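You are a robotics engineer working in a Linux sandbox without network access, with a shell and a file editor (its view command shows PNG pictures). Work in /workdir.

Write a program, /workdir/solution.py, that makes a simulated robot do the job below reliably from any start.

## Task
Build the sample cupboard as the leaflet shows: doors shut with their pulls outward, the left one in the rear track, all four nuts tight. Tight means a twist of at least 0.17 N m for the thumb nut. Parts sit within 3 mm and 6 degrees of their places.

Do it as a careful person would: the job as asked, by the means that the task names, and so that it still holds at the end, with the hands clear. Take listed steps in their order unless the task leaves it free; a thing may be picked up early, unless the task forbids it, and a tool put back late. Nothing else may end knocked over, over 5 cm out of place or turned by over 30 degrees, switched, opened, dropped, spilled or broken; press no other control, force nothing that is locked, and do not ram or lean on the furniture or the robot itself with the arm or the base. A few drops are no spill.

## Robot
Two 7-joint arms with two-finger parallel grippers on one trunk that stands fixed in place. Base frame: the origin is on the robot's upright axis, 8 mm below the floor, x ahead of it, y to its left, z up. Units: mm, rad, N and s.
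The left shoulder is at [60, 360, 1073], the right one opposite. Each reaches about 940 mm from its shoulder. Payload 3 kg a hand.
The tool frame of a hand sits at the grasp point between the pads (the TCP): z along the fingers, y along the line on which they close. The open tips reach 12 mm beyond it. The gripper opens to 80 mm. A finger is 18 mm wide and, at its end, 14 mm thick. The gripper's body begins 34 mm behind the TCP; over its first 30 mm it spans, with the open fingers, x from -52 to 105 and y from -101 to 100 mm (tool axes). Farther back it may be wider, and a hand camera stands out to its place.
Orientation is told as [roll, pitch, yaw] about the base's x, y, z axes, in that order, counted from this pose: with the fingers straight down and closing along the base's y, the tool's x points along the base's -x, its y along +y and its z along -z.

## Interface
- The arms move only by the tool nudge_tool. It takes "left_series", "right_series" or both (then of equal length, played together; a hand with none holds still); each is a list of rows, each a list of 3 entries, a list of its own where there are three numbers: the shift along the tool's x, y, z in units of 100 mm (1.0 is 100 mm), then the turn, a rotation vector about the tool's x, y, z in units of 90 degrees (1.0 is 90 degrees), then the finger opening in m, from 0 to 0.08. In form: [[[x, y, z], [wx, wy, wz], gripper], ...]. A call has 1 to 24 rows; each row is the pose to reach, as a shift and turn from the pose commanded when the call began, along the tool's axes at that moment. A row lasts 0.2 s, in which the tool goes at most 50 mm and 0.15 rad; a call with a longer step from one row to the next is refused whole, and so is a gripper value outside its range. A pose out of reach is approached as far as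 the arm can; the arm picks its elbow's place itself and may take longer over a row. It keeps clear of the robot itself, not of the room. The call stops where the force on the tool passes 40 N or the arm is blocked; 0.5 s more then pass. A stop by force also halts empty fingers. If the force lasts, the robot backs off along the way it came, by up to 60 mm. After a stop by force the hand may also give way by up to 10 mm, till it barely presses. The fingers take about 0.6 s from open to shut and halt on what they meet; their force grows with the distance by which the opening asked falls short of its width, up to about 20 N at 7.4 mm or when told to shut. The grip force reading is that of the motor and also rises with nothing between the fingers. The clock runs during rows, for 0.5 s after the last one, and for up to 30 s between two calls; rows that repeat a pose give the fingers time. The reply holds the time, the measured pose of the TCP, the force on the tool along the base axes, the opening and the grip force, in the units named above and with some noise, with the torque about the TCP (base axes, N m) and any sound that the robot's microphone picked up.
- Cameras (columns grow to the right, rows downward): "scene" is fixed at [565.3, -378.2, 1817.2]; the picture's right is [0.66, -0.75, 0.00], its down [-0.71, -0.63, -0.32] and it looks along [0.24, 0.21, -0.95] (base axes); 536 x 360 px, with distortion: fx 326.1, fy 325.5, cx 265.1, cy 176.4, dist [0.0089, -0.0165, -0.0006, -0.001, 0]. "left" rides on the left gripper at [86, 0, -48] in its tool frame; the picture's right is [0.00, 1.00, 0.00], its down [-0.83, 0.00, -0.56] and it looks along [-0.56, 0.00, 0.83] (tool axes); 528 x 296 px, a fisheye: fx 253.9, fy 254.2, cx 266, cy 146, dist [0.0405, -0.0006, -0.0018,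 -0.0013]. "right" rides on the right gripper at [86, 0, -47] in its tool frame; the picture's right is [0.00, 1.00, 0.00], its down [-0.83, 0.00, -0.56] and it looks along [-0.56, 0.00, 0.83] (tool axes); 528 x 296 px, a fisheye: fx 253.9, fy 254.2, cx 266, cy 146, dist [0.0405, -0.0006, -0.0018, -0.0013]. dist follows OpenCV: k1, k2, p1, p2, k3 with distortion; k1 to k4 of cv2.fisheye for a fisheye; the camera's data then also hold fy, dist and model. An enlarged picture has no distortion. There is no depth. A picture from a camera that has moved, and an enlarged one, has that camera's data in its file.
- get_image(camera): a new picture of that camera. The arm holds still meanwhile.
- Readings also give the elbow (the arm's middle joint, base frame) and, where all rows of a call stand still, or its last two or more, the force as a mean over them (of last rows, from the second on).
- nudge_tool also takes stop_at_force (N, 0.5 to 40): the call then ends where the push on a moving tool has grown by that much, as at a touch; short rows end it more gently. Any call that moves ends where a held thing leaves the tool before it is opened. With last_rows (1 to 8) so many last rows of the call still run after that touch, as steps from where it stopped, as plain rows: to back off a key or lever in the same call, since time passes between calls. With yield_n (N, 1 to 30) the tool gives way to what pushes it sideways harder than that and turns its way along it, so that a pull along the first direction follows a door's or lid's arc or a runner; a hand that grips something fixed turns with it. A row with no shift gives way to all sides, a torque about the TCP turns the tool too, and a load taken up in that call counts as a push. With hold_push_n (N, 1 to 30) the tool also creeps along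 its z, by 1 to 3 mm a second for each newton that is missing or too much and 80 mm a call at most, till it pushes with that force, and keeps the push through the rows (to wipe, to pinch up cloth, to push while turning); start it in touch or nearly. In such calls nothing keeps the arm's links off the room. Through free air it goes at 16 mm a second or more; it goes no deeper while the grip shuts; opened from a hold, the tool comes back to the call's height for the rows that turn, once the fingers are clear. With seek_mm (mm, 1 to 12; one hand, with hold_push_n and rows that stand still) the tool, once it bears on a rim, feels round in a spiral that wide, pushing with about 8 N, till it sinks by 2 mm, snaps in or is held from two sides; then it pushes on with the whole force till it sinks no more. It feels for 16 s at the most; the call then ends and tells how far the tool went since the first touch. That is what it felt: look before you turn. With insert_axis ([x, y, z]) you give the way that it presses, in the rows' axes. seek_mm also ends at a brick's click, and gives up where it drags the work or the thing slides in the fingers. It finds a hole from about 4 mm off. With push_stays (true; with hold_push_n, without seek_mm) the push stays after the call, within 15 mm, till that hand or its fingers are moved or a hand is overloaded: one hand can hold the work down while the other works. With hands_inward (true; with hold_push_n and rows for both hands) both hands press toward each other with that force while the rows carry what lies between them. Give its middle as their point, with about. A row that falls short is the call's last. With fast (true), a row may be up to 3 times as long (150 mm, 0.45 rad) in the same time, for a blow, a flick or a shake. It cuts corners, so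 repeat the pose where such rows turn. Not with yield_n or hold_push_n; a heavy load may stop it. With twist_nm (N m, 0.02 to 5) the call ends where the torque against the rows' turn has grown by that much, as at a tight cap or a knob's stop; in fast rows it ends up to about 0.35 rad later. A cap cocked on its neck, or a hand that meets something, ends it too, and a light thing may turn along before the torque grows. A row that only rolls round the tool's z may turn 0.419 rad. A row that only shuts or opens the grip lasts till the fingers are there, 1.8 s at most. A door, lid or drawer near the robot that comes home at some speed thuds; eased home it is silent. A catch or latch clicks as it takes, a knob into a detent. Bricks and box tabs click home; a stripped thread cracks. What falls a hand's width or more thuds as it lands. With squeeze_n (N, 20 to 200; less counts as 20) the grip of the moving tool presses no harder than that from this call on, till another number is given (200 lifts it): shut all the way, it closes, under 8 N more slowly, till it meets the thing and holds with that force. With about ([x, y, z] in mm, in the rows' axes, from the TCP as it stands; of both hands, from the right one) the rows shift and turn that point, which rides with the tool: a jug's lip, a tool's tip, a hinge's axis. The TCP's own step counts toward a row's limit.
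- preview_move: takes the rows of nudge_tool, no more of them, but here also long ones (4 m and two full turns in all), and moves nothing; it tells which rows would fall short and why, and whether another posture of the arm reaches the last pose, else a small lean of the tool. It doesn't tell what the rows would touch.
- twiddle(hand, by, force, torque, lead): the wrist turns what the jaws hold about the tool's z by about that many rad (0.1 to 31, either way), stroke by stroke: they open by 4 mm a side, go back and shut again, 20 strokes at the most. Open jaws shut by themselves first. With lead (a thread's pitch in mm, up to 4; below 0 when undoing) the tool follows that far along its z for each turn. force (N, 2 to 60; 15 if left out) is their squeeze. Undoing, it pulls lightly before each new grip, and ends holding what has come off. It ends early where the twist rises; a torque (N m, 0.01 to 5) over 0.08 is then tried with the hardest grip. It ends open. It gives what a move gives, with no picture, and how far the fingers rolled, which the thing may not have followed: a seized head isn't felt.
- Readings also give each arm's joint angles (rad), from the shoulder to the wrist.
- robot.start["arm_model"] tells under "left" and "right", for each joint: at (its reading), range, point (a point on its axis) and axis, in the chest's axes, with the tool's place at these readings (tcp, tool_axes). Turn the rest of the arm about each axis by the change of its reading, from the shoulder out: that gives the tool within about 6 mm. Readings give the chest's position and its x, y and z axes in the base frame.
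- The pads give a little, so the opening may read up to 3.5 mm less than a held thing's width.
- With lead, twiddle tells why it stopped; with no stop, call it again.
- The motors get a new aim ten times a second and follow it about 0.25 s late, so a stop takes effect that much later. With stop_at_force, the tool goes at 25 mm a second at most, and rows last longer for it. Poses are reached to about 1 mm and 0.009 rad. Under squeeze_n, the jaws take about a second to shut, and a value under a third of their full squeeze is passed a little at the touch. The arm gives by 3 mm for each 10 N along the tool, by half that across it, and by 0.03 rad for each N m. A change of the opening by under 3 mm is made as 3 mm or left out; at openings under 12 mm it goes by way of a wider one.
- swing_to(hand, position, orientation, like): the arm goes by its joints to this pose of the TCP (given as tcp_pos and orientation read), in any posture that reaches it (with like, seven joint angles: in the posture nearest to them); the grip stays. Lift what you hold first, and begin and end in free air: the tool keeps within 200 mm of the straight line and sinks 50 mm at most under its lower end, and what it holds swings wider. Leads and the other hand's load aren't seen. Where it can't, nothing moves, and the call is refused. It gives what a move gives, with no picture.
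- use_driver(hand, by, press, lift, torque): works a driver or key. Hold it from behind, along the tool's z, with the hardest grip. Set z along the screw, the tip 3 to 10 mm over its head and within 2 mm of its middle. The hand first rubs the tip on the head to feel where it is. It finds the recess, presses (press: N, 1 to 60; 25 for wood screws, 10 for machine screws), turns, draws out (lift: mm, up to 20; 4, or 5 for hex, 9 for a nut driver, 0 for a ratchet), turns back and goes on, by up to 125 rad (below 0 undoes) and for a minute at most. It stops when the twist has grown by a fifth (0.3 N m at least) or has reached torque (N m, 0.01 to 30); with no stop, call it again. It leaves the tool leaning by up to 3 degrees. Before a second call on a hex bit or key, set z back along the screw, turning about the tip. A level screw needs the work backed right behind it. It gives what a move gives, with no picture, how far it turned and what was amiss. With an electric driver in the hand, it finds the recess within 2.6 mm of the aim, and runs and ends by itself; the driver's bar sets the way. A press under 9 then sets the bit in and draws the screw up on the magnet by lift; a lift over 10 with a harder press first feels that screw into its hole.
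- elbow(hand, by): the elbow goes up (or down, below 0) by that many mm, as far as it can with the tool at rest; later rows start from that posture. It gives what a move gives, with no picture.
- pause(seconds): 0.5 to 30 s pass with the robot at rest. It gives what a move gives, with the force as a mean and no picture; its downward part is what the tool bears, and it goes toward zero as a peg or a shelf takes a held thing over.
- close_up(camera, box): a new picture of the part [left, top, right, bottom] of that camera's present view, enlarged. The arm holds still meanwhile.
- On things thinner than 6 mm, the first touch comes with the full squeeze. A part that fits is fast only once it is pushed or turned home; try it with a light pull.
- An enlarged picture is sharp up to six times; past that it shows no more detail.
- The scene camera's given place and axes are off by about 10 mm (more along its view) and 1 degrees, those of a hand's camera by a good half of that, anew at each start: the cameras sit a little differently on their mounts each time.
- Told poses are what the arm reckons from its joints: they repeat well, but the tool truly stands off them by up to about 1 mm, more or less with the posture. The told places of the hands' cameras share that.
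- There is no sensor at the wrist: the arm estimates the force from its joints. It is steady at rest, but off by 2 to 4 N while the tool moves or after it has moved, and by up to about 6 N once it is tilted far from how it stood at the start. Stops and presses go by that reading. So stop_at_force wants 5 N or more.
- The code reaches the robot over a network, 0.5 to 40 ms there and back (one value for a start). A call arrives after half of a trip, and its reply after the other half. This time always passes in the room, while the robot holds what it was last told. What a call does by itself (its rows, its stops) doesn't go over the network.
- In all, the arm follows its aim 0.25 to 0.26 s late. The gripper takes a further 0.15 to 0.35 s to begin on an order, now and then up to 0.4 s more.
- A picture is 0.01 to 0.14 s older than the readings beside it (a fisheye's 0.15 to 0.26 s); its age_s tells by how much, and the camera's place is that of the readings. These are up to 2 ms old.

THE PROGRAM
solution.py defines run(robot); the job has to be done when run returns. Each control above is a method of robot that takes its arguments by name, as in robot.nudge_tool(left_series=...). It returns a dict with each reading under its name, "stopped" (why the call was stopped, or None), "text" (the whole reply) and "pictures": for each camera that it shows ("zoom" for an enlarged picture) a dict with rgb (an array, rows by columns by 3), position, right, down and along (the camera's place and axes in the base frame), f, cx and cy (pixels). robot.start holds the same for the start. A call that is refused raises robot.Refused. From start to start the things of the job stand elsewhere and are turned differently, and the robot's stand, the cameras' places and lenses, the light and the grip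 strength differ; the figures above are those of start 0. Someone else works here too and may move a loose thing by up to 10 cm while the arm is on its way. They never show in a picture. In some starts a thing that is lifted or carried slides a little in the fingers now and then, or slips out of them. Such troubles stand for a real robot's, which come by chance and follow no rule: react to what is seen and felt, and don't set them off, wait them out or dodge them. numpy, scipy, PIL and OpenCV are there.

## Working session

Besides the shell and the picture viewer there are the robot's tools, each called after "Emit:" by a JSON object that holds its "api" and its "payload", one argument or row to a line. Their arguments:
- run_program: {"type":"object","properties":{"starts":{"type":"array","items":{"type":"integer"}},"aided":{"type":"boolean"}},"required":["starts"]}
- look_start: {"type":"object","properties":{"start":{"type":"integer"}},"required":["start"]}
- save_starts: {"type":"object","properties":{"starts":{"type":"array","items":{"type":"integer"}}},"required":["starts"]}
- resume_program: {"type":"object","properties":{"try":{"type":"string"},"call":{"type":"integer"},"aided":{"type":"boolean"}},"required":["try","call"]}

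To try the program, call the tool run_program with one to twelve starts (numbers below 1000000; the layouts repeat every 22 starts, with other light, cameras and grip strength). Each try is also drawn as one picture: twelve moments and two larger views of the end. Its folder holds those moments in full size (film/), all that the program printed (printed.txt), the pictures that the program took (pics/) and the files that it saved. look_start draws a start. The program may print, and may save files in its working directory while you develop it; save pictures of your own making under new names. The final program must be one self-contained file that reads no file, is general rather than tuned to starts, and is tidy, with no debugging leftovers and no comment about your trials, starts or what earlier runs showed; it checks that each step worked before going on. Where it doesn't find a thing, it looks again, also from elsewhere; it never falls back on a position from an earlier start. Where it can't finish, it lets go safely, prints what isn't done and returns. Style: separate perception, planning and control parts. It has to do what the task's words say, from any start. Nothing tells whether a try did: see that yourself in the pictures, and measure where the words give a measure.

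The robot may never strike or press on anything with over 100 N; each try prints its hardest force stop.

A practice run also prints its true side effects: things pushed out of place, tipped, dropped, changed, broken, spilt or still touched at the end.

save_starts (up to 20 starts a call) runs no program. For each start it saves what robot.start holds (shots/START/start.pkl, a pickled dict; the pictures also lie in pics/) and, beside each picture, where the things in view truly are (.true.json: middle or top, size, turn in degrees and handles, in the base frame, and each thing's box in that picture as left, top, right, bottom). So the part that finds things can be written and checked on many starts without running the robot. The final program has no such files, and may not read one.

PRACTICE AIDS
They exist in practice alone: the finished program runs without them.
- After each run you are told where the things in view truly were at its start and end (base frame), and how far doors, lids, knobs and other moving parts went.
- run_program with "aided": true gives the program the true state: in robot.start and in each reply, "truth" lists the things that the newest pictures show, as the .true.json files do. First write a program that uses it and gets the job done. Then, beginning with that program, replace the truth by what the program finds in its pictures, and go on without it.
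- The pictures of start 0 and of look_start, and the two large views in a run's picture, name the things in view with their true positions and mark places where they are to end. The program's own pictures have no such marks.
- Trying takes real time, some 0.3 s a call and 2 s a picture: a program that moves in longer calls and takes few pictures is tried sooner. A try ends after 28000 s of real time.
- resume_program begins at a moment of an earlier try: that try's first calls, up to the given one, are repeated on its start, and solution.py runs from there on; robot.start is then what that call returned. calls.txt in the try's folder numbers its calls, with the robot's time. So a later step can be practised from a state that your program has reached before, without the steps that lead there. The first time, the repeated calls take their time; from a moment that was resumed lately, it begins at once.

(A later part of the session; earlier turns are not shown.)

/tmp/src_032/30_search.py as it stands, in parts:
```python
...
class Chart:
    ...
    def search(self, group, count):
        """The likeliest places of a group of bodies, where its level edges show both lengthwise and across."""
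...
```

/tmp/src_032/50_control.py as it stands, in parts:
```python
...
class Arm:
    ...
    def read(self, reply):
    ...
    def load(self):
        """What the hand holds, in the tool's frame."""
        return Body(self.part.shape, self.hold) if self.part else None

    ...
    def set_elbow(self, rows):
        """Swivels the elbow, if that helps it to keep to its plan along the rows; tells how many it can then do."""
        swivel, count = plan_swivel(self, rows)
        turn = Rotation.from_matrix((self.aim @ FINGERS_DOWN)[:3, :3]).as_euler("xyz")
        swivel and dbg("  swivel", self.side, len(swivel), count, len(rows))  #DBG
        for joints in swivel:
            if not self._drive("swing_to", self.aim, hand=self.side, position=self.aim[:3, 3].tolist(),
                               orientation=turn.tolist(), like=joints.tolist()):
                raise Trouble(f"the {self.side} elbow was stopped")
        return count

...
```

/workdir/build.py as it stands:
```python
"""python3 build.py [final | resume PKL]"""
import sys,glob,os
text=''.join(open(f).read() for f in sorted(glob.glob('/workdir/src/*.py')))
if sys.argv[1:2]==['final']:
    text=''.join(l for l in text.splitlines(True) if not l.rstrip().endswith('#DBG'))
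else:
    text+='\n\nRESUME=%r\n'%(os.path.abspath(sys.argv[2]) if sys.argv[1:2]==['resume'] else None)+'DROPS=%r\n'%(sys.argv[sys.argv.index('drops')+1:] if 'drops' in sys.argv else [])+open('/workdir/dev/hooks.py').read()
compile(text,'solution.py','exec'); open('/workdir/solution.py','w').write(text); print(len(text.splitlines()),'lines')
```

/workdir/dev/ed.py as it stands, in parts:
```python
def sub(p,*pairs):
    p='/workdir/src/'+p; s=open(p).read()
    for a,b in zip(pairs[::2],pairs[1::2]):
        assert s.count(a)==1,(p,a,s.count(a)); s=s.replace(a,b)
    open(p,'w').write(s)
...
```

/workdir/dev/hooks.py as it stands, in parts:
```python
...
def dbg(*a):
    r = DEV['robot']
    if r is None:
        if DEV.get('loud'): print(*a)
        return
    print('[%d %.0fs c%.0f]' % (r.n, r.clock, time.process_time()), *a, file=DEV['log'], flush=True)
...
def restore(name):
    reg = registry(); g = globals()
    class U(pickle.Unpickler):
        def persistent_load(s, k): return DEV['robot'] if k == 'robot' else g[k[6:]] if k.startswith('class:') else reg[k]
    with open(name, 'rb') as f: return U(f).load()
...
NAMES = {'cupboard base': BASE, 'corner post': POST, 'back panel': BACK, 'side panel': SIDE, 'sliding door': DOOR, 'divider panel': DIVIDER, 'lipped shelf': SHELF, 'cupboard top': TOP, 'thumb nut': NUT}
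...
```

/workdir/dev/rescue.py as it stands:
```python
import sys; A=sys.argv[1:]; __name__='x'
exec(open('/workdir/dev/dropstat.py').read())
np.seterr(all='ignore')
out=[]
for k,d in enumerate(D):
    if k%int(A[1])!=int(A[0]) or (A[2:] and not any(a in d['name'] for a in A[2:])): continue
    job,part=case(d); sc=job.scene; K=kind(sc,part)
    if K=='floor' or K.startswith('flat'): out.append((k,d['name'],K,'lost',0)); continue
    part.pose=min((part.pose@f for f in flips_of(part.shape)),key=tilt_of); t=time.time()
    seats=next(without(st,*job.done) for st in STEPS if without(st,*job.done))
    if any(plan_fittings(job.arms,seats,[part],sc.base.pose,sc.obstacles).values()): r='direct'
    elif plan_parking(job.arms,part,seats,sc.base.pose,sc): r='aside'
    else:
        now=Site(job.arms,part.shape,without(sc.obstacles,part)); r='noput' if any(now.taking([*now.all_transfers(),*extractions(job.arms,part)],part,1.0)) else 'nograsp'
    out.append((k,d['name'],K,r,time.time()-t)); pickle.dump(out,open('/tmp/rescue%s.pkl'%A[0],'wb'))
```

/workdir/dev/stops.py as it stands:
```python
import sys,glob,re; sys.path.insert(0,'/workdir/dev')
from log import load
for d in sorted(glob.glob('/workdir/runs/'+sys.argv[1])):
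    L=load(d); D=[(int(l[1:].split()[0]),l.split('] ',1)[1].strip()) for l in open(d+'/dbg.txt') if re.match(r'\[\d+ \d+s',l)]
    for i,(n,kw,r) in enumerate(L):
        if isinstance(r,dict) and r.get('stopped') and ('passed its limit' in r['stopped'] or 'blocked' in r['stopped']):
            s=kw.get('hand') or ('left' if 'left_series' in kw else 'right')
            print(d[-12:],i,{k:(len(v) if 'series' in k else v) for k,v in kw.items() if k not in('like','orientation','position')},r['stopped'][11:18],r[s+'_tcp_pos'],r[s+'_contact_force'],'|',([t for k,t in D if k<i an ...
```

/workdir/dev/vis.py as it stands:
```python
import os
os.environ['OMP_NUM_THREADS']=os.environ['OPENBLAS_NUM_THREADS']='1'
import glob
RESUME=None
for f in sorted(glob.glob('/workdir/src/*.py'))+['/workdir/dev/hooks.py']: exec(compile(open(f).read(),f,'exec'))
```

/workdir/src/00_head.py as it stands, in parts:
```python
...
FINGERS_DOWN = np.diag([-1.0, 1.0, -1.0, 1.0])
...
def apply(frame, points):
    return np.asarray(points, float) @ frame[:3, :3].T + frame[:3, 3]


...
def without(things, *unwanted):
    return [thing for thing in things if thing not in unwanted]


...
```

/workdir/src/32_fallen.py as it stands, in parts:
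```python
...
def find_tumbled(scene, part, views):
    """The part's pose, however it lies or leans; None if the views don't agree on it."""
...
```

```bash
cd /workdir && pkill -f dev/rescue.py; python3 - <<'E'
exec(open('/workdir/dev/ed.py').read())
sub('50_control.py','''        turn = Rotation.from_matrix((self.aim @ FINGERS_DOWN)[:3, :3]).as_euler("xyz")
        swivel and dbg("  swivel", self.side, len(swivel), count, len(rows))  #DBG
        for joints in swivel:
''','''        swivel and dbg("  swivel", self.side, len(swivel), count, len(rows))  #DBG
        for joints in swivel:
            turn = Rotation.from_matrix((self.aim @ FINGERS_DOWN)[:3, :3]).as_euler("xyz")
''')
E
python3 build.py drops post shelf top
```

```text
2995 lines
```

Emit:
{"api": "run_program", "payload": {
  "starts": [179,182,185,195],
  "aided": true
}}

```text
start 179: the program ran to its end; ended at 1681 s after 1114 calls; force stops 1, the hardest at 40 N; side effects: cab nut3 on the floor; cab post1 was dropped, not set down; cab post3 was dropped, not set down; cab post0 was dropped, not set down; cab post2 was dropped, not set down; cab top was dropped, not set down; picture: runs/035_start179/film.png
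truly, at the start (base frame, mm): cupboard base middle [697.0, 224.0, 815.0], turned -74.0 degrees; corner post middle [659.0, 13.0, 808.0], turned -76.0 degrees; corner post middle [717.0, 28.0, 808.0], turned -76.0 degrees; corner post middle [775.0, 42.0, 808.0], turned -76.0 degrees; corner post middle [834.0, 56.0, 808.0], turned -76.0 degrees; back panel middle [705.0, 606.0, 805.0], turned -82.0 degrees; side panel middle [586.0, 509.0, 805.0], turned -82.0 degrees; sliding door middle [574.0, 651.0, 803.0], turned -82.0 degrees; side panel middle [648.0, 517.0, 805.0], turned -82.0 degrees; sliding door middle [635.0, 659.0, 803.0], turned -82.0 degrees; divider panel middle [524.0, 551.0, 774.0], turned -82.0 degrees; lipped shelf middle [844.0, 310.0, 743.0], turned -73.0 degrees; cupboard top middle [811.0, -122.0, 764.0], turned 176.0 degrees; thumb nut middle [524.0, 369.0, 739.0], turned 6.0 degrees; thumb nut middle [594.0, 408.0, 739.0], turned -50.0 degrees; thumb nut middle [558.0, 255.0, 739.0], turned 66.0 degrees
truly, at the end (base frame, mm): cupboard base middle [590.0, 199.0, 815.0], turned -78.0 degrees; corner post middle [672.0, 78.0, 812.0], turned 102.0 degrees; corner post middle [508.0, 319.0, 812.0], turned -78.0 degrees; corner post middle [616.0, 342.0, 812.0], turned 102.0 degrees; corner post middle [563.0, 55.0, 812.0], turned -74.0 degrees; back panel middle [644.0, 210.0, 812.0], turned -78.0 degrees; side panel middle [617.0, 73.0, 812.0], turned -169.0 degrees; sliding door middle [542.0, 132.0, 812.0], turned 102.0 degrees; side panel middle [564.0, 325.0, 812.0], turned 12.0 degrees; sliding door middle [530.0, 245.0, 812.0], turned -78.0 degrees; divider panel middle [589.0, 198.0, 781.0], turned -168.0 degrees; lipped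 shelf middle [591.0, 199.0, 828.0], turned -78.0 degrees; cupboard top middle [674.0, -126.0, 771.0], turned -78.0 degrees; thumb nut middle [806.0, 492.0, 739.0], turned 62.0 degrees; thumb nut middle [594.0, 408.0, 739.0], turned -50.0 degrees; thumb nut middle [760.0, 316.0, 739.0], turned 123.0 degrees
Stopped, as no arm can bring the top to its place. Not done: top, rear left nut, rear right nut, front left nut, front right nut.

start 182: the program ran to its end; ended at 1249 s after 718 calls; force stops 0; side effects: cab post2 was dropped, not set down; cab post3 was dropped, not set down; cab post1 was dropped, not set down; cab post0 was dropped, not set down; picture: runs/035_start182/film.png
truly, at the start (base frame, mm): cupboard base middle [607.0, 161.0, 834.0], turned -81.0 degrees; corner post middle [569.0, -92.0, 826.0], turned -90.0 degrees; corner post middle [629.0, -92.0, 826.0], turned -90.0 degrees; corner post middle [689.0, -92.0, 826.0], turned -90.0 degrees; corner post middle [749.0, -92.0, 826.0], turned -90.0 degrees; back panel middle [695.0, 474.0, 823.0], turned -86.0 degrees; side panel middle [571.0, 385.0, 823.0], turned -86.0 degrees; sliding door middle [567.0, 527.0, 821.0], turned -86.0 degrees; side panel middle [633.0, 389.0, 823.0], turned -86.0 degrees; sliding door middle [628.0, 531.0, 821.0], turned -86.0 degrees; divider panel middle [512.0, 430.0, 792.0], turned -86.0 degrees; lipped shelf middle [738.0, 156.0, 761.0], turned -82.0 degrees; cupboard top middle [728.0, -236.0, 782.0], turned -165.0 degrees; thumb nut middle [446.0, 233.0, 757.0], turned 169.0 degrees; thumb nut middle [466.0, 184.0, 757.0], turned -20.0 degrees; thumb nut middle [419.0, 168.0, 757.0], turned -85.0 degrees
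truly, at the end (base frame, mm): cupboard base middle [488.0, 123.0, 834.0], turned -81.0 degrees; corner post middle [455.0, -19.0, 830.0], turned 99.0 degrees; corner post middle [563.0, -1.0, 830.0], turned -170.0 degrees; corner post middle [521.0, 266.0, 830.0], turned 9.0 degrees; corner post middle [562.0, -36.0, 762.0], turned 112.0 degrees; back panel middle [695.0, 474.0, 823.0], turned -86.0 degrees; side panel middle [571.0, 385.0, 823.0], turned -86.0 degrees; sliding door middle [567.0, 527.0, 821.0], turned -86.0 degrees; side panel middle [633.0, 389.0, 823.0], turned -86.0 degrees; sliding door middle [628.0, 531.0, 821.0], turned -86.0 degrees; divider panel middle [512.0, 430.0, 792.0], turned -86.0 degrees; lipped shelf middle [750.0, 158.0, 761.0], turned -77.0 degrees; cupboard top middle [729.0, -237.0, 782.0], turned -165.0 degrees; thumb nut middle [507.0, -227.0, 757.0], turned 43.0 degrees; thumb nut middle [772.0, 439.0, 757.0], turned 169.0 degrees; thumb nut middle [777.0, 338.0, 757.0], turned -31.0 degrees
Stopped, as no arm can bring the front left post to its place. Not done: front left post, back panel, left side panel, right side panel, divider, shelf, left door, right door, top, rear left nut, rear right nut, front left nut, front right nut.

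start 185: the program ran to its end; ended at 670 s after 442 calls; force stops 0; side effects: cab post2 was dropped, not set down; cab post1 was dropped, not set down; cab post3 was dropped, not set down; cab post0 was dropped, not set down; picture: runs/035_start185/film.png
truly, at the start (base frame, mm): cupboard base middle [740.0, -52.0, 815.0], turned -99.0 degrees; corner post middle [625.0, -262.0, 808.0], turned -97.0 degrees; corner post middle [684.0, -269.0, 808.0], turned -97.0 degrees; corner post middle [744.0, -277.0, 808.0], turned -97.0 degrees; corner post middle [803.0, -285.0, 808.0], turned -97.0 degrees; back panel middle [901.0, 294.0, 804.0], turned -86.0 degrees; side panel middle [777.0, 205.0, 804.0], turned -86.0 degrees; sliding door middle [773.0, 347.0, 803.0], turned -86.0 degrees; side panel middle [839.0, 210.0, 804.0], turned -86.0 degrees; sliding door middle [835.0, 352.0, 803.0], turned -86.0 degrees; divider panel middle [718.0, 251.0, 774.0], turned -86.0 degrees; lipped shelf middle [903.0, -89.0, 743.0], turned -95.0 degrees; cupboard top middle [731.0, -468.0, 764.0], turned -178.0 degrees; thumb nut middle [586.0, 51.0, 739.0], turned -34.0 degrees; thumb nut middle [604.0, -7.0, 739.0], turned 101.0 degrees; thumb nut middle [612.0, -102.0, 739.0], turned -83.0 degrees
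truly, at the end (base frame, mm): cupboard base middle [651.0, -26.0, 815.0], turned -95.0 degrees; corner post middle [768.0, -32.0, 744.0], turned -81.0 degrees; corner post middle [719.0, -275.0, 756.0], turned 164.0 degrees; corner post middle [735.0, -168.0, 796.0], turned -44.0 degrees; corner post middle [770.0, -133.0, 796.0], turned -61.0 degrees; back panel middle [901.0, 294.0, 804.0], turned -86.0 degrees; side panel middle [777.0, 205.0, 804.0], turned -86.0 degrees; sliding door middle [773.0, 347.0, 803.0], turned -86.0 degrees; side panel middle [839.0, 210.0, 804.0], turned -86.0 degrees; sliding door middle [835.0, 352.0, 803.0], turned -86.0 degrees; divider panel middle [718.0, 251.0, 774.0], turned -86.0 degrees; lipped shelf middle [849.0, -92.0, 743.0], turned -95.0 degrees; cupboard top middle [731.0, -469.0, 764.0], turned -178.0 degrees; thumb nut middle [667.0, -339.0, 739.0], turned -39.0 degrees; thumb nut middle [628.0, 265.0, 739.0], turned 141.0 degrees; thumb nut middle [729.0, -386.0, 739.0], turned 28.0 degrees
Stopped, as the corner post isn't where it was. Not done: rear left post, rear right post, front left post, front right post, back panel, left side panel, right side panel, divider, shelf, left door, right door, top, rear left nut, rear right nut, front left nut, front right nut.

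start 195: the program ran to its end; ended at 747 s after 547 calls; force stops 0; side effects: cab post3 was dropped, not set down; cab post0 was dropped, not set down; cab post2 was dropped, not set down; cab post1 was dropped, not set down; picture: runs/035_start195/film.png
truly, at the start (base frame, mm): cupboard base middle [622.0, 19.0, 830.0], turned -92.0 degrees; corner post middle [515.0, -237.0, 822.0], turned -89.0 degrees; corner post middle [575.0, -236.0, 822.0], turned -89.0 degrees; corner post middle [635.0, -235.0, 822.0], turned -89.0 degrees; corner post middle [695.0, -233.0, 822.0], turned -89.0 degrees; back panel middle [667.0, 332.0, 819.0], turned -98.0 degrees; side panel middle [527.0, 270.0, 819.0], turned -98.0 degrees; sliding door middle [553.0, 410.0, 817.0], turned -98.0 degrees; side panel middle [588.0, 262.0, 819.0], turned -98.0 degrees; sliding door middle [614.0, 402.0, 817.0], turned -98.0 degrees; divider panel middle [478.0, 328.0, 788.0], turned -98.0 degrees; lipped shelf middle [768.0, 25.0, 757.0], turned -87.0 degrees; cupboard top middle [726.0, -401.0, 778.0], turned 179.0 degrees; thumb nut middle [475.0, 127.0, 753.0], turned 38.0 degrees; thumb nut middle [478.0, 16.0, 753.0], turned -128.0 degrees; thumb nut middle [475.0, -56.0, 753.0], turned 145.0 degrees
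truly, at the end (base frame, mm): cupboard base middle [523.0, 13.0, 830.0], turned -92.0 degrees; corner post middle [463.0, -120.0, 826.0], turned 88.0 degrees; corner post middle [574.0, -163.0, 808.0], turned -89.0 degrees; corner post middle [682.0, 78.0, 771.0], turned 2.0 degrees; corner post middle [473.0, 150.0, 826.0], turned -92.0 degrees; back panel middle [667.0, 332.0, 819.0], turned -98.0 degrees; side panel middle [527.0, 270.0, 819.0], turned -98.0 degrees; sliding door middle [553.0, 410.0, 817.0], turned -98.0 degrees; side panel middle [588.0, 262.0, 819.0], turned -98.0 degrees; sliding door middle [614.0, 402.0, 817.0], turned -98.0 degrees; divider panel middle [478.0, 328.0, 788.0], turned -98.0 degrees; lipped shelf middle [774.0, 25.0, 757.0], turned -88.0 degrees; cupboard top middle [726.0, -401.0, 778.0], turned 179.0 degrees; thumb nut middle [743.0, 230.0, 753.0], turned 171.0 degrees; thumb nut middle [727.0, -152.0, 753.0], turned 4.0 degrees; thumb nut middle [778.0, -188.0, 753.0], turned 143.0 degrees
Stopped, as the corner post isn't where it was. Not done: rear left post, rear right post, back panel, left side panel, right side panel, divider, shelf, left door, right door, top, rear left nut, rear right nut, front left nut, front right nut.
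```

```bash
cd /workdir && for s in 179 182 185 195; do echo "-- $s"; W=125 dev/d 035_start$s "TROUBLE|SHORT|found|SLIP.*y-?0.00\)$|measured [a-z ]+ 0\.[0-5]" | grep -v "post slipped out" | uniq -f1 | head -20; done; python3 dev/stops.py '035*'
```

```text
-- 179
94 SLIP (805.1 491.3 755.9|-0.002 -0.001 y60.43) (523.5 369.0 732.4|-0.000 -0.000 y0.00)
94 TROUBLE the thumb nut slipped out of the fingers advance>make_room>put_aside>shift>set_down>sink>move>follow><genexpr>>_dr
109 found thumb nut (805.1 491.3 732.4|-0.000 -0.000 y0.00) (806.4 492.1 731.6|-0.000 0.000 y0.00)
211 found corner post (625.7 196.3 742.5|-0.004 0.002 y-165.37) (641.5 48.0 760.1|-0.101 0.995 y2.94)
301 found corner post (618.2 164.6 742.8|0.004 0.004 y-166.35) (619.7 164.4 746.9|-0.005 0.005 y-166.10)
385 found corner post (668.4 57.7 742.7|-0.002 0.002 y-166.41) (676.9 63.7 753.2|0.270 -0.954 y-90.17)
419 found corner post (695.1 73.8 742.9|0.000 0.003 y-165.54) (720.1 67.8 743.8|0.495 0.869 y-26.03)
427 measured corner post 0.35 [1.79 -6.88 -0.41 21.59 2.76 -98.98]
427 TROUBLE the corner post isn't where it was advance>fill>insert>take>grasp>measure
478 found corner post (676.9 63.7 753.2|0.270 -0.954 y-90.17) (672.0 62.4 752.0|0.135 -0.979 y-86.63)
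761 TROUBLE the shelf slipped out of the fingers advance>fill>insert>present>go><genexpr>>try_to_go>travel>travel>follow><gen
773 found shelf (844.6 308.0 730.3|-0.007 -0.003 y106.65) (844.9 309.4 731.0|-0.006 -0.001 y-73.77)
935 TROUBLE the top slipped out of the fingers advance>fill>insert>present>go><genexpr>>try_to_go>travel>set_fingers>follow><
1082 TROUBLE the top is nowhere to be seen search
1086 TROUBLE no arm can bring the top to its place advance>fill>plan
-- 182
220 found corner post (498.6 112.6 760.9|0.002 0.003 y179.28) (505.4 106.9 776.9|0.685 -0.728 y43.26)
372 found corner post (579.6 44.6 760.5|-0.005 0.002 y-179.86) (603.3 64.4 761.6|0.980 0.062 y-172.85)
407 found corner post (541.2 -31.5 761.0|-0.002 -0.001 y-179.63) (672.5 -173.5 769.2|-0.655 0.753 y-139.37)
439 found corner post (677.0 22.7 760.5|-0.002 0.003 y-178.76) (653.7 -220.2 864.0|0.324 0.918 y7.95)
447 measured corner post 0.37 [5.87 2.72 0.47 -7.01 5.31 3.79]
447 TROUBLE the corner post isn't where it was advance>fill>insert>take>grasp>measure
465 found corner post (653.7 -220.2 864.0|0.324 0.918 y7.95) (502.8 -59.8 762.1|0.929 0.369 y98.14)
538 measured corner post 0.24 [-2.98 -1.22 0.5 1.23 0.65 -73.93]
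538 TROUBLE the corner post isn't where it was advance>fill>insert>take>grasp>measure
550 found corner post (672.5 -173.5 769.2|-0.655 0.753 y-139.37) (684.3 -165.0 763.7|-0.810 0.572 y-126.52)
598 TROUBLE the right arm has no free way advance>fill>insert>present>go
674 TROUBLE no arm can bring the front left post to its place advance>fill>plan
-- 185
239 found corner post (734.2 -168.2 742.1|-0.001 -0.001 y173.47) (715.2 -162.1 757.8|0.009 0.009 y-135.87)
243 measured corner post 0.32 [5.16 -1.73 -0.7 2.86 -4.93 -6.76]
243 TROUBLE the corner post isn't where it was advance>fill>insert>take>grasp>measure
268 found corner post (715.2 -162.1 757.8|0.009 0.009 y-135.87) (820.8 -440.4 847.0|-0.350 0.901 y-158.20)
301 TROUBLE the corner post isn't in the cupboard advance>finish>check
319 found corner post (718.1 103.6 746.1|0.000 0.000 y-5.23) (804.1 23.4 743.1|-0.553 -0.833 y151.30)
354 found corner post (693.6 -171.6 741.6|-0.001 -0.002 y173.10) (735.9 -166.9 730.0|-0.006 -0.008 y133.44)
380 found corner post (770.1 -132.7 742.3|0.001 0.006 y173.04) (772.0 -137.8 734.5|-0.002 -0.002 y175.31)
387 measured corner post 0.15 [-0.5 0.95 -0.08 0.33 0.03 -59.34]
387 TROUBLE the corner post isn't where it was advance>fill>insert>take>grasp>measure
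409 found corner post (820.8 -440.4 847.0|-0.350 0.901 y-158.20) (707.4 -210.1 755.6|0.185 -0.983 y-136.53)
419 measured corner post 0.33 [-2.46 -2.2 1.59 4.43 -3.15 59.9]
419 TROUBLE the corner post isn't where it was advance>fill>insert>take>grasp>measure
431 found corner post (772.0 -137.8 734.5|-0.002 -0.002 y175.31) (772.4 -137.4 726.9|-0.002 0.005 y174.11)
435 measured corner post 0.32 [0.52 -1.49 0.99 -9.29 -8.13 -15.67]
435 TROUBLE the corner post isn't where it was advance>fill>insert>take>grasp>measure
-- 195
220 found corner post (554.3 11.2 757.7|0.004 0.005 y-179.56) (557.4 14.3 775.6|0.008 0.001 y51.68)
308 found corner post (589.6 93.7 757.2|-0.000 0.006 y-179.87) (618.3 78.4 757.9|0.979 -0.011 y-177.22)
353 found corner post (548.4 -45.7 757.7|0.003 0.002 y-179.32) (548.8 -44.8 761.2|0.001 -0.002 y-136.88)
425 found stand (605.2 -236.7 744.8|0.001 -0.000 y-179.25) (595.2 -231.8 744.7|-0.001 0.000 y-0.00)
431 measured corner post 0.3 [-9.64 2.92 1.11 15.08 -18.98 26.98]
431 TROUBLE the corner post isn't where it was advance>fill>insert>take>grasp>measure
441 found stand (595.2 -231.8 744.7|-0.001 0.000 y-0.00) (603.8 -234.5 744.6|-0.001 0.000 y0.67)
447 measured corner post 0.21 [0.35 6.03 0.12 0.01 -1.75 -4.62]
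447 TROUBLE the corner post isn't where it was advance>fill>insert>take>grasp>measure
461 found stand (603.8 -234.5 744.6|-0.001 0.000 y0.67) (604.8 -225.3 744.6|0.001 -0.000 y180.00)
467 measured corner post 0.28 [-1.91 -2.02 -0.3 -1.12 2.54 12.97]
467 TROUBLE the corner post isn't where it was advance>fill>insert>take>grasp>measure
477 found stand (604.8 -225.3 744.6|0.001 -0.000 y180.00) (603.7 -234.5 744.5|-0.001 0.000 y1.02)
483 measured corner post 0.26 [-8.51 5.91 0.35 2.32 -11.21 -12.21]
483 TROUBLE the corner post isn't where it was advance>fill>insert>take>grasp>measure
497 found stand (603.7 -234.5 744.5|-0.001 0.000 y1.02) (604.1 -234.6 744.5|0.001 -0.000 y-179.29)
503 measured corner post 0.29 [-3.33 -4.38 0.67 -0.12 5.3 7.15]
503 TROUBLE the corner post isn't where it was advance>fill>insert>take>grasp>measure
513 found stand (604.1 -234.6 744.5|0.001 -0.000 y-179.29) (603.7 -234.3 744.4|-0.001 0.000 y1.09)
519 measured corner post 0.26 [-9.49 5.61 0.64 7.66 -5.98 3.23]
035_start179 780 {'left_series': 3} row 1 ( [810.3, 297.3, 751.6] [1.4, -1.0, 0.2] | take shelf left 0. | gripped 4.7 [ 0.9 -0.5 -0.2]
```

```bash
cd /workdir && cat > dev/tumb.py <<'E'
"""python3 dev/tumb.py k n [regex]: find_tumbled on all saved cases"""
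import sys,re; A=sys.argv[1:]
exec(open('/workdir/dev/vis.py').read())
np.seterr(all='ignore')
LOGS={}
def truth_of(f,d):
    r=os.path.dirname(f); L=LOGS.get(r) or LOGS.setdefault(r,load(r)); n=int(f[-8:-4]); sc,part=d['scene'],d['part']
    for k in sorted(range(n-20,min(len(L),n+10)),key=lambda k:abs(k-n)):
        for t in (L[k][2].get('truth') or []) if isinstance(L[k][2],dict) else []:
            if NAMES.get(t['name']) is part.shape and all(np.linalg.norm(b.middle-t['centre'])>15 for b in without(sc.things,part) if b.shape is part.shape): return t
ROWS=[]
def dbg(*a):
    if a[0]=='  tumbled': ROWS.append(a[2:])
if A:
  for f in [f for f in sorted(glob.glob('/workdir/runs/*/tumbled_*.pkl')) if not A[2:] or re.search(A[2],f)][int(A[0])::int(A[1])]:
    d=restore(f); t=truth_of(f,d); ROWS.clear(); t0=time.time(); T=find_tumbled(d['scene'],d['part'],d['views'])
    err=None if T is None or not t else int(np.linalg.norm(apply(T,d['part'].shape.middle)-t['centre']))
    print(f[14:17],f[23:26],f[-8:-4],d['part'].shape.name[:4],'v%d'%len(d['views']),'tilt',t and t.get('tilt'),'err',err,'best',sorted((float(r[1]) for r in ROWS),reverse=True)[:3],'%.0fs'%(time.time()-t0),flush=True)
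E
(timeout 570 python3 dev/tumb.py 0 2 > /tmp/o1 2>&1 & timeout 570 python3 dev/tumb.py 1 2 > /tmp/o2 2>&1; wait); sort /tmp/o1 /tmp/o2; sed -n '/^class Outline/,/^def facing_evidence/p' src/20_vision.py | head -190
```

```text
031 155 0576 divi v2 tilt 0 err None best [0.72, 0.65, 0.57] 2s
031 155 0584 divi v3 tilt 0 err 22 best [0.86, 0.63, 0.54] 2s
032 167 0324 corn v2 tilt 0 err 0 best [0.86, 0.55, 0.55] 2s
032 168 0284 corn v2 tilt 0 err 0 best [0.76, 0.74, 0.6] 2s
032 176 0305 corn v2 tilt 78 err None best [0.56, 0.55, 0.55] 2s
032 176 0313 corn v3 tilt 78 err None best [0.57, 0.57, 0.54] 3s
032 176 0320 corn v4 tilt 78 err 0 best [0.82, 0.78, 0.78] 4s
032 176 0344 corn v2 tilt 78 err 1 best [0.81, 0.77, 0.72] 2s
034 188 0213 corn v2 tilt 80 err 4 best [0.75, 0.74, 0.71] 2s
034 188 0239 corn v2 tilt 90 err 1 best [0.84, 0.81, 0.8] 2s
034 188 0274 corn v2 tilt 90 err None best [0.51, 0.5, 0.49] 2s
034 188 0294 corn v2 tilt 90 err None best [0.5, 0.49, 0.48] 2s
034 188 0323 corn v2 tilt 90 err 7 best [0.72, 0.72, 0.7] 2s
034 191 0225 corn v2 tilt 90 err 0 best [0.87, 0.87, 0.86] 2s
034 191 0265 corn v2 tilt 103 err 0 best [0.9, 0.89, 0.89] 2s
034 191 0295 corn v2 tilt 0 err 10 best [0.74, 0.56, 0.54] 2s
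034 191 0373 corn v2 tilt 0 err 0 best [0.86, 0.47, 0.45] 2s
034 195 0234 corn v2 tilt 74 err None best [0.54, 0.53, 0.5] 2s
034 195 0240 corn v3 tilt 74 err 4 best [0.8, 0.79, 0.78] 3s
034 195 0286 corn v2 tilt 90 err 1 best [0.85, 0.75, 0.74] 2s
034 197 0232 corn v2 tilt 90 err 2 best [0.91, 0.91, 0.91] 2s
034 197 0264 corn v2 tilt 90 err 1 best [0.85, 0.8, 0.79] 2s
034 197 0300 corn v2 tilt 90 err 0 best [0.84, 0.83, 0.82] 2s
034 197 0406 corn v2 tilt 100 err None best [0.49, 0.46, 0.45] 2s
034 197 0419 corn v3 tilt 100 err None best [0.49, 0.48, 0.42] 3s
034 197 0423 corn v4 tilt 100 err 0 best [0.77, 0.77, 0.75] 4s
035 179 0211 corn v2 tilt 90 err 0 best [0.89, 0.89, 0.86] 2s
035 179 0301 corn v2 tilt 0 err 0 best [0.88, 0.85, 0.55] 2s
035 179 0375 corn v2 tilt 82 err None best [0.6, 0.53, 0.52] 2s
035 179 0381 corn v3 tilt 82 err None best [0.51, 0.51, 0.51] 3s
035 179 0385 corn v4 tilt 82 err 0 best [0.86, 0.85, 0.84] 4s
035 179 0419 corn v2 tilt 90 err 0 best [0.89, 0.89, 0.83] 2s
035 179 0450 corn v2 tilt 82 err None best [0.74, 0.5, 0.5] 2s
035 179 0465 corn v3 tilt 82 err None best [0.7, 0.45, 0.45] 3s
035 179 0469 corn v4 tilt 82 err None best [0.75, 0.52, 0.52] 4s
035 179 0478 corn v5 tilt 82 err 0 best [0.88, 0.87, 0.86] 5s
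035 179 0773 shel v2 tilt 0 err 0 best [0.9, 0.9, 0.9] 2s
035 179 0951 top v2 tilt 12 err None best [0.5, 0.5, 0.48] 2s
035 179 0961 top v3 tilt 30 err None best [0.4, 0.4, 0.38] 3s
035 179 0965 top v4 tilt 6 err None best [0.4, 0.38, 0.38] 4s
035 179 0975 top v5 tilt 6 err None best [0.5, 0.48, 0.38] 5s
035 179 0981 top v6 tilt 6 err None best [0.49, 0.48, 0.37] 7s
035 179 0987 top v6 tilt 6 err None best [0.33, 0.33, 0.32] 7s
035 179 0994 top v6 tilt 6 err None best [0.41, 0.4, 0.32] 7s
035 179 1000 top v6 tilt 6 err None best [0.46, 0.43, 0.41] 7s
035 179 1006 top v6 tilt 6 err None best [0.44, 0.4, 0.4] 8s
035 179 1034 top v17 tilt 6 err None best [0.73, 0.72, 0.72] 35s
035 179 1058 top v17 tilt 6 err None best [0.72, 0.5, 0.47] 32s
035 179 1082 top v17 tilt 6 err None best [0.41, 0.37, 0.37] 32s
035 182 0220 corn v2 tilt 90 err 0 best [0.86, 0.81, 0.8] 2s
035 182 0352 corn v2 tilt 79 err None best [0.49, 0.49, 0.49] 2s
035 182 0360 corn v3 tilt 79 err None best [0.9, 0.9, 0.89] 3s
035 182 0372 corn v4 tilt 79 err 1 best [0.88, 0.88, 0.87] 4s
035 182 0407 corn v2 tilt 94 err 1 best [0.87, 0.86, 0.85] 2s
035 182 0439 corn v2 tilt 90 err 204 best [0.64, 0.55, 0.55] 2s
035 182 0465 corn v2 tilt 90 err 1 best [0.89, 0.87, 0.84] 2s
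035 182 0550 corn v2 tilt 97 err 0 best [0.87, 0.86, 0.84] 2s
035 185 0239 corn v2 tilt 0 err 33 best [0.65, 0.61, 0.59] 2s
035 185 0268 corn v2 tilt 0 err 233 best [0.67, 0.65, 0.63] 2s
035 185 0319 corn v2 tilt 90 err 1 best [0.85, 0.82, 0.82] 2s
035 185 0354 corn v2 tilt 90 err 115 best [0.84, 0.74, 0.72] 2s
035 185 0380 corn v2 tilt 90 err 153 best [0.66, 0.65, 0.64] 2s
035 185 0399 corn v2 tilt 90 err None best [0.87, 0.84, 0.82] 2s
035 185 0405 corn v3 tilt 90 err None best [0.86, 0.85, 0.83] 3s
035 185 0409 corn v4 tilt 90 err 1 best [0.84, 0.83, 0.83] 5s
035 185 0431 corn v2 tilt 0 err 6 best [0.65, 0.62, 0.61] 2s
035 195 0220 corn v2 tilt 0 err 0 best [0.89, 0.88, 0.88] 2s
035 195 0308 corn v2 tilt 78 err 0 best [0.86, 0.85, 0.84] 2s
035 195 0353 corn v2 tilt 0 err 0 best [0.9, 0.9, 0.9] 2s
class Outline:
    """The edge points of a body that a view should show."""

    def __init__(self, body, view, others=(), spacing=4.0):
        self.view = view
        eye = apply(inverse(body.pose), view.pose[:3, 3])
        local, tangents, numbers = body.shape.edges_from(eye)
        points = apply(body.pose, local)
        pixels, depth = view.project(points)
        run = view.project(apply(body.pose, local + tangents))[0] - pixels
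        stride = np.linalg.norm(run, axis=1)
        keep = np.diff(np.floor(np.cumsum(stride.clip(0, spacing)) / spacing), prepend=-1) > 0
        keep &= view.holds(pixels, depth) & (stride * depth > 0.15 * view.focal)
        keep = np.flatnonzero(keep)
        keep = keep[~body.shape.hides(local[keep], eye, -0.1)]
        keep = keep[view.sees(points[keep], others)]
        keep = keep[~self._crowded(pixels[keep], unit(run[keep]), numbers[keep], spacing)]
        self.points, self.pixels, self.numbers = points[keep], pixels[keep], numbers[keep]
        self.tangents = unit(run[keep])
        self.normals = self.tangents[:, ::-1] * (1, -1)
        self.scale = view.focal / depth[keep]
        self.roughness = body.shape.roughness * self.scale
        self.count = np.bincount(self.numbers)[self.numbers]

    def __len__(self):
        return len(self.points)

    @staticmethod
    def _crowded(pixels, tangents, numbers, spacing):
        """Points whose edge runs too close beside another one to be told from it."""
        crowded = np.zeros(len(pixels), bool)
        if len(pixels):
            a, b = cKDTree(pixels).query_pairs(spacing, output_type="ndarray").T
            gap = np.abs(((pixels[a] - pixels[b]) * tangents[a, ::-1] * (1, -1)).sum(1))
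            clash = (numbers[a] != numbers[b]) & (np.abs((tangents[a] * tangents[b]).sum(1)) > 0.95)
            clash &= (gap > 0.7) & (gap < 2.0)
            crowded[np.where(numbers[a] > numbers[b], a, b)[clash]] = True
        return crowded

    def motion(self, frame):
        """Pixel shift of each point for a small step of the body along and about frame's axes."""
        camera = self.view.pose
        slope = (self.pixels - self.view.centre) / self.view.focal
        per_mm = (camera[:3, :2].T - slope[:, :, None] * camera[:3, 2]) * self.scale[:, None, None]
        per_mm = per_mm @ frame[:3, :3]
        return np.concatenate([per_mm, np.cross(apply(inverse(frame), self.points)[:, None], per_mm)], axis=2)

    def find_edges(self, reach):
        """Looks across each point for the nearest contrasts: sets offsets and strengths."""
        across = np.arange(-reach - 1, reach + 1.1, 0.5)
        line = self.pixels[:, None] + across[:, None] * self.normals[:, None]
        profile = sum(self.view.sample(line + k * self.tangents[:, None]) for k in (-1.3, 0, 1.3)) / 3
        slope = np.linalg.norm(profile[:, 2:] - profile[:, :-2], axis=2)
        before, here, after = slope[:, :-2], slope[:, 1:-1], slope[:, 2:]
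        peaks = np.where((here > before) & (here >= after), here, 0)
        place = across[2:-2] + 0.25 * (after - before) / np.maximum(2 * here - before - after, 1e-6)
        best = np.argsort(-peaks, axis=1)[:, :4]
        peaks = np.take_along_axis(peaks, best, 1)
        self.offsets = np.where(peaks > 0, np.take_along_axis(place, best, 1), 0)
        self.strengths = peaks ** 2 / (peaks ** 2 + (1.2 + 2.5 * self.view.noise) ** 2)
        self.strengths *= np.sqrt(np.minimum(1, 3 * peaks / (peaks[:, :1] + 1e-6)))
        self.variance = 0.3 ** 2 + self.count * (0.15 ** 2 + (0.8 * self.roughness) ** 2) / 2

    def matches(self, shift, width):
        """With the points moved by shift pixels: the offsets to aim at and how sure each is."""
        width = np.hypot(width, self.roughness)[:, None]
        fits = self.strengths * np.exp(-0.5 * ((self.offsets - shift[:, None]) / width) ** 2)
        sharp = fits ** 3
        return (sharp * self.offsets).sum(1) / (sharp.sum(1) + 1e-30), fits.max(1)


@dataclass
class Fit:
    """A measured pose, and the share of the expected edges that was found there."""
    pose: np.ndarray
    score: float = 0.0


def solve_matches(outlines, slopes, sigma, done, widths):
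    """The step of the unknowns that lays the outlines on their edges.

    slopes tell how the unknowns move each point across its edge; sigma is their
    spread before the measurement, and done the step that was taken already.
    """
    step = np.zeros(len(sigma))
    for width in widths:
        matrix, pull = np.diag(sigma ** -2.0), -done / sigma ** 2
        for outline, slope in zip(outlines, slopes):
            aim, sure = outline.matches(slope @ step, width)
            weighted = slope.T * (sure / (sure + 0.15) / outline.variance)
            matrix, pull = matrix + weighted @ slope, pull + weighted @ aim
        step = np.linalg.solve(matrix, pull)
    return step


def measured_outlines(body, views, others, reach):
    outlines = [Outline(body, view, others) for view in views]
    outlines = [outline for outline in outlines if len(outline)]
    for outline in outlines:
        outline.find_edges(reach)
    return outlines


def across(outline, frame):
    return np.einsum("nk,nkj->nj", outline.normals, outline.motion(frame))


def share_found(outlines, shifts):
    """The share of the outlines that lies on edges; a few short ones don't count in full."""
    found = sum((o.matches(shift, 0.9)[1] * o.count ** -0.5).sum() for o, shift in zip(outlines, shifts))
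    return float(found / max(10.0, sum((o.count ** -0.5).sum() for o in outlines)))


def refine(body, views, sigma, pivot, others, done):
    """Lays a body that the step done brings within a few pixels of its place exactly on the edges."""
    fixed = inverse(pivot) @ body.pose
    for reach, widths in NARROWING:
        frame = stepped(pivot, done)
        outlines = measured_outlines(Body(body.shape, frame @ fixed), views, others, reach)
        slopes = [across(outline, frame) for outline in outlines]
        step = solve_matches(outlines, slopes, sigma, done, widths)
        done = step_between(pivot, stepped(frame, step))
    return Fit(stepped(pivot, done) @ fixed, share_found(outlines, [slope @ step for slope in slopes]))


def likely_steps(body, views, sigma, pivot, others, count):
    """Steps within about 2.5 sigma that bring the body's outline near edges of its direction."""
    random = np.random.default_rng(0)
    outlines = [outline for outline in (Outline(body, view, others, 6.0) for view in views) if len(outline)]
    if not outlines:
        return []
    tables = []
    for outline in outlines:
        chance = outline.count ** -0.5
        chosen = random.choice(len(outline), min(len(outline), 240 // len(outlines)), False, chance / chance.sum())
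        tables.append((outline.view, outline.pixels[chosen], outline.motion(pivot)[chosen],
                       direction_of(outline.normals[chosen])))
    motion = np.concatenate([table[2] for table in tables]).reshape(-1, 6)
    metric = 2 * motion.T @ motion / len(motion)

    def rate(steps, width):
        total = 0
        for view, pixels, slope, directions in tables:
            moved = pixels[:, :, None] + slope @ steps.T + 0.5
            x, y = (moved[:, k].clip(0, view.size[k] - 1).astype(int) for k in (0, 1))
            total += (1 / (1 + (np.float32(view.edge_distances[directions[:, None], y, x]) / width) ** 2)).sum(0)
        return 2 * total / len(motion) - 0.004 * ((steps / sigma) ** 2).sum(1)

    def distinct(steps, rates, apart, number):
        kept = []
        while len(kept) < number and rates.max() > -np.inf:
            kept.append(steps[rates.argmax()])
            change = steps - kept[-1]
            rates = np.where(((change @ metric) * change).sum(1) < apart ** 2, -np.inf, rates)
        return np.array(kept)

    width = max(2.0, np.sqrt(np.diag(metric) @ sigma ** 2) / 5)
    steps = np.vstack([np.zeros(6), random.normal(size=(3000, 6)) * sigma * random.uniform(0.2, 1.4, (3000, 1))])
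    for number in (24, 16, 10, 6):
        steps = distinct(steps, rate(steps, width), 1.5 * width, number)
        root = np.linalg.cholesky(np.linalg.inv(np.diag(sigma ** -2.0) * 4 + metric * 2 / width ** 2))
        steps = np.vstack([steps, np.repeat(steps, 70, 0) + random.normal(size=(70 * len(steps), 6)) @ root.T])
        width = max(1.3, width / 1.8)
    return distinct(steps, rate(steps, width), 4.0, count)


def locate(body, views, sigma, others=(), pivot=None):
    """Measures the pose of a body that is known to about sigma, along and about pivot's axes."""
    pivot = body.pose if pivot is None else pivot
    sigma, others = np.array(sigma, float), without(others, body)
    fits = [refine(body, views, sigma, pivot, others, step)
            for step in likely_steps(body, views, sigma, pivot, others, 3)]
    return max(fits, key=lambda fit: fit.score, default=Fit(body.pose))


def relocate(body, views, sigma, others, pivot=None):
    """As locate, for a body that now and then is a few times farther off."""
    near, far = (locate(body, views, np.multiply(sigma, factor), others, pivot) for factor in (1, 3))
    return far if far.score > near.score + 0.04 else near


def adjust(sightings, freedom, others=()):
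    """Moves bodies and camera offsets together till all outlines lie on their edges.

    sightings are (body, views); freedom gives the sigma of each body or offset that may move.
    """
    sigma = np.concatenate(list(freedom.values()), dtype=float)
    done = np.zeros(len(sigma))
    for reach, widths in NARROWING:
        outlines, slopes = [], []
```

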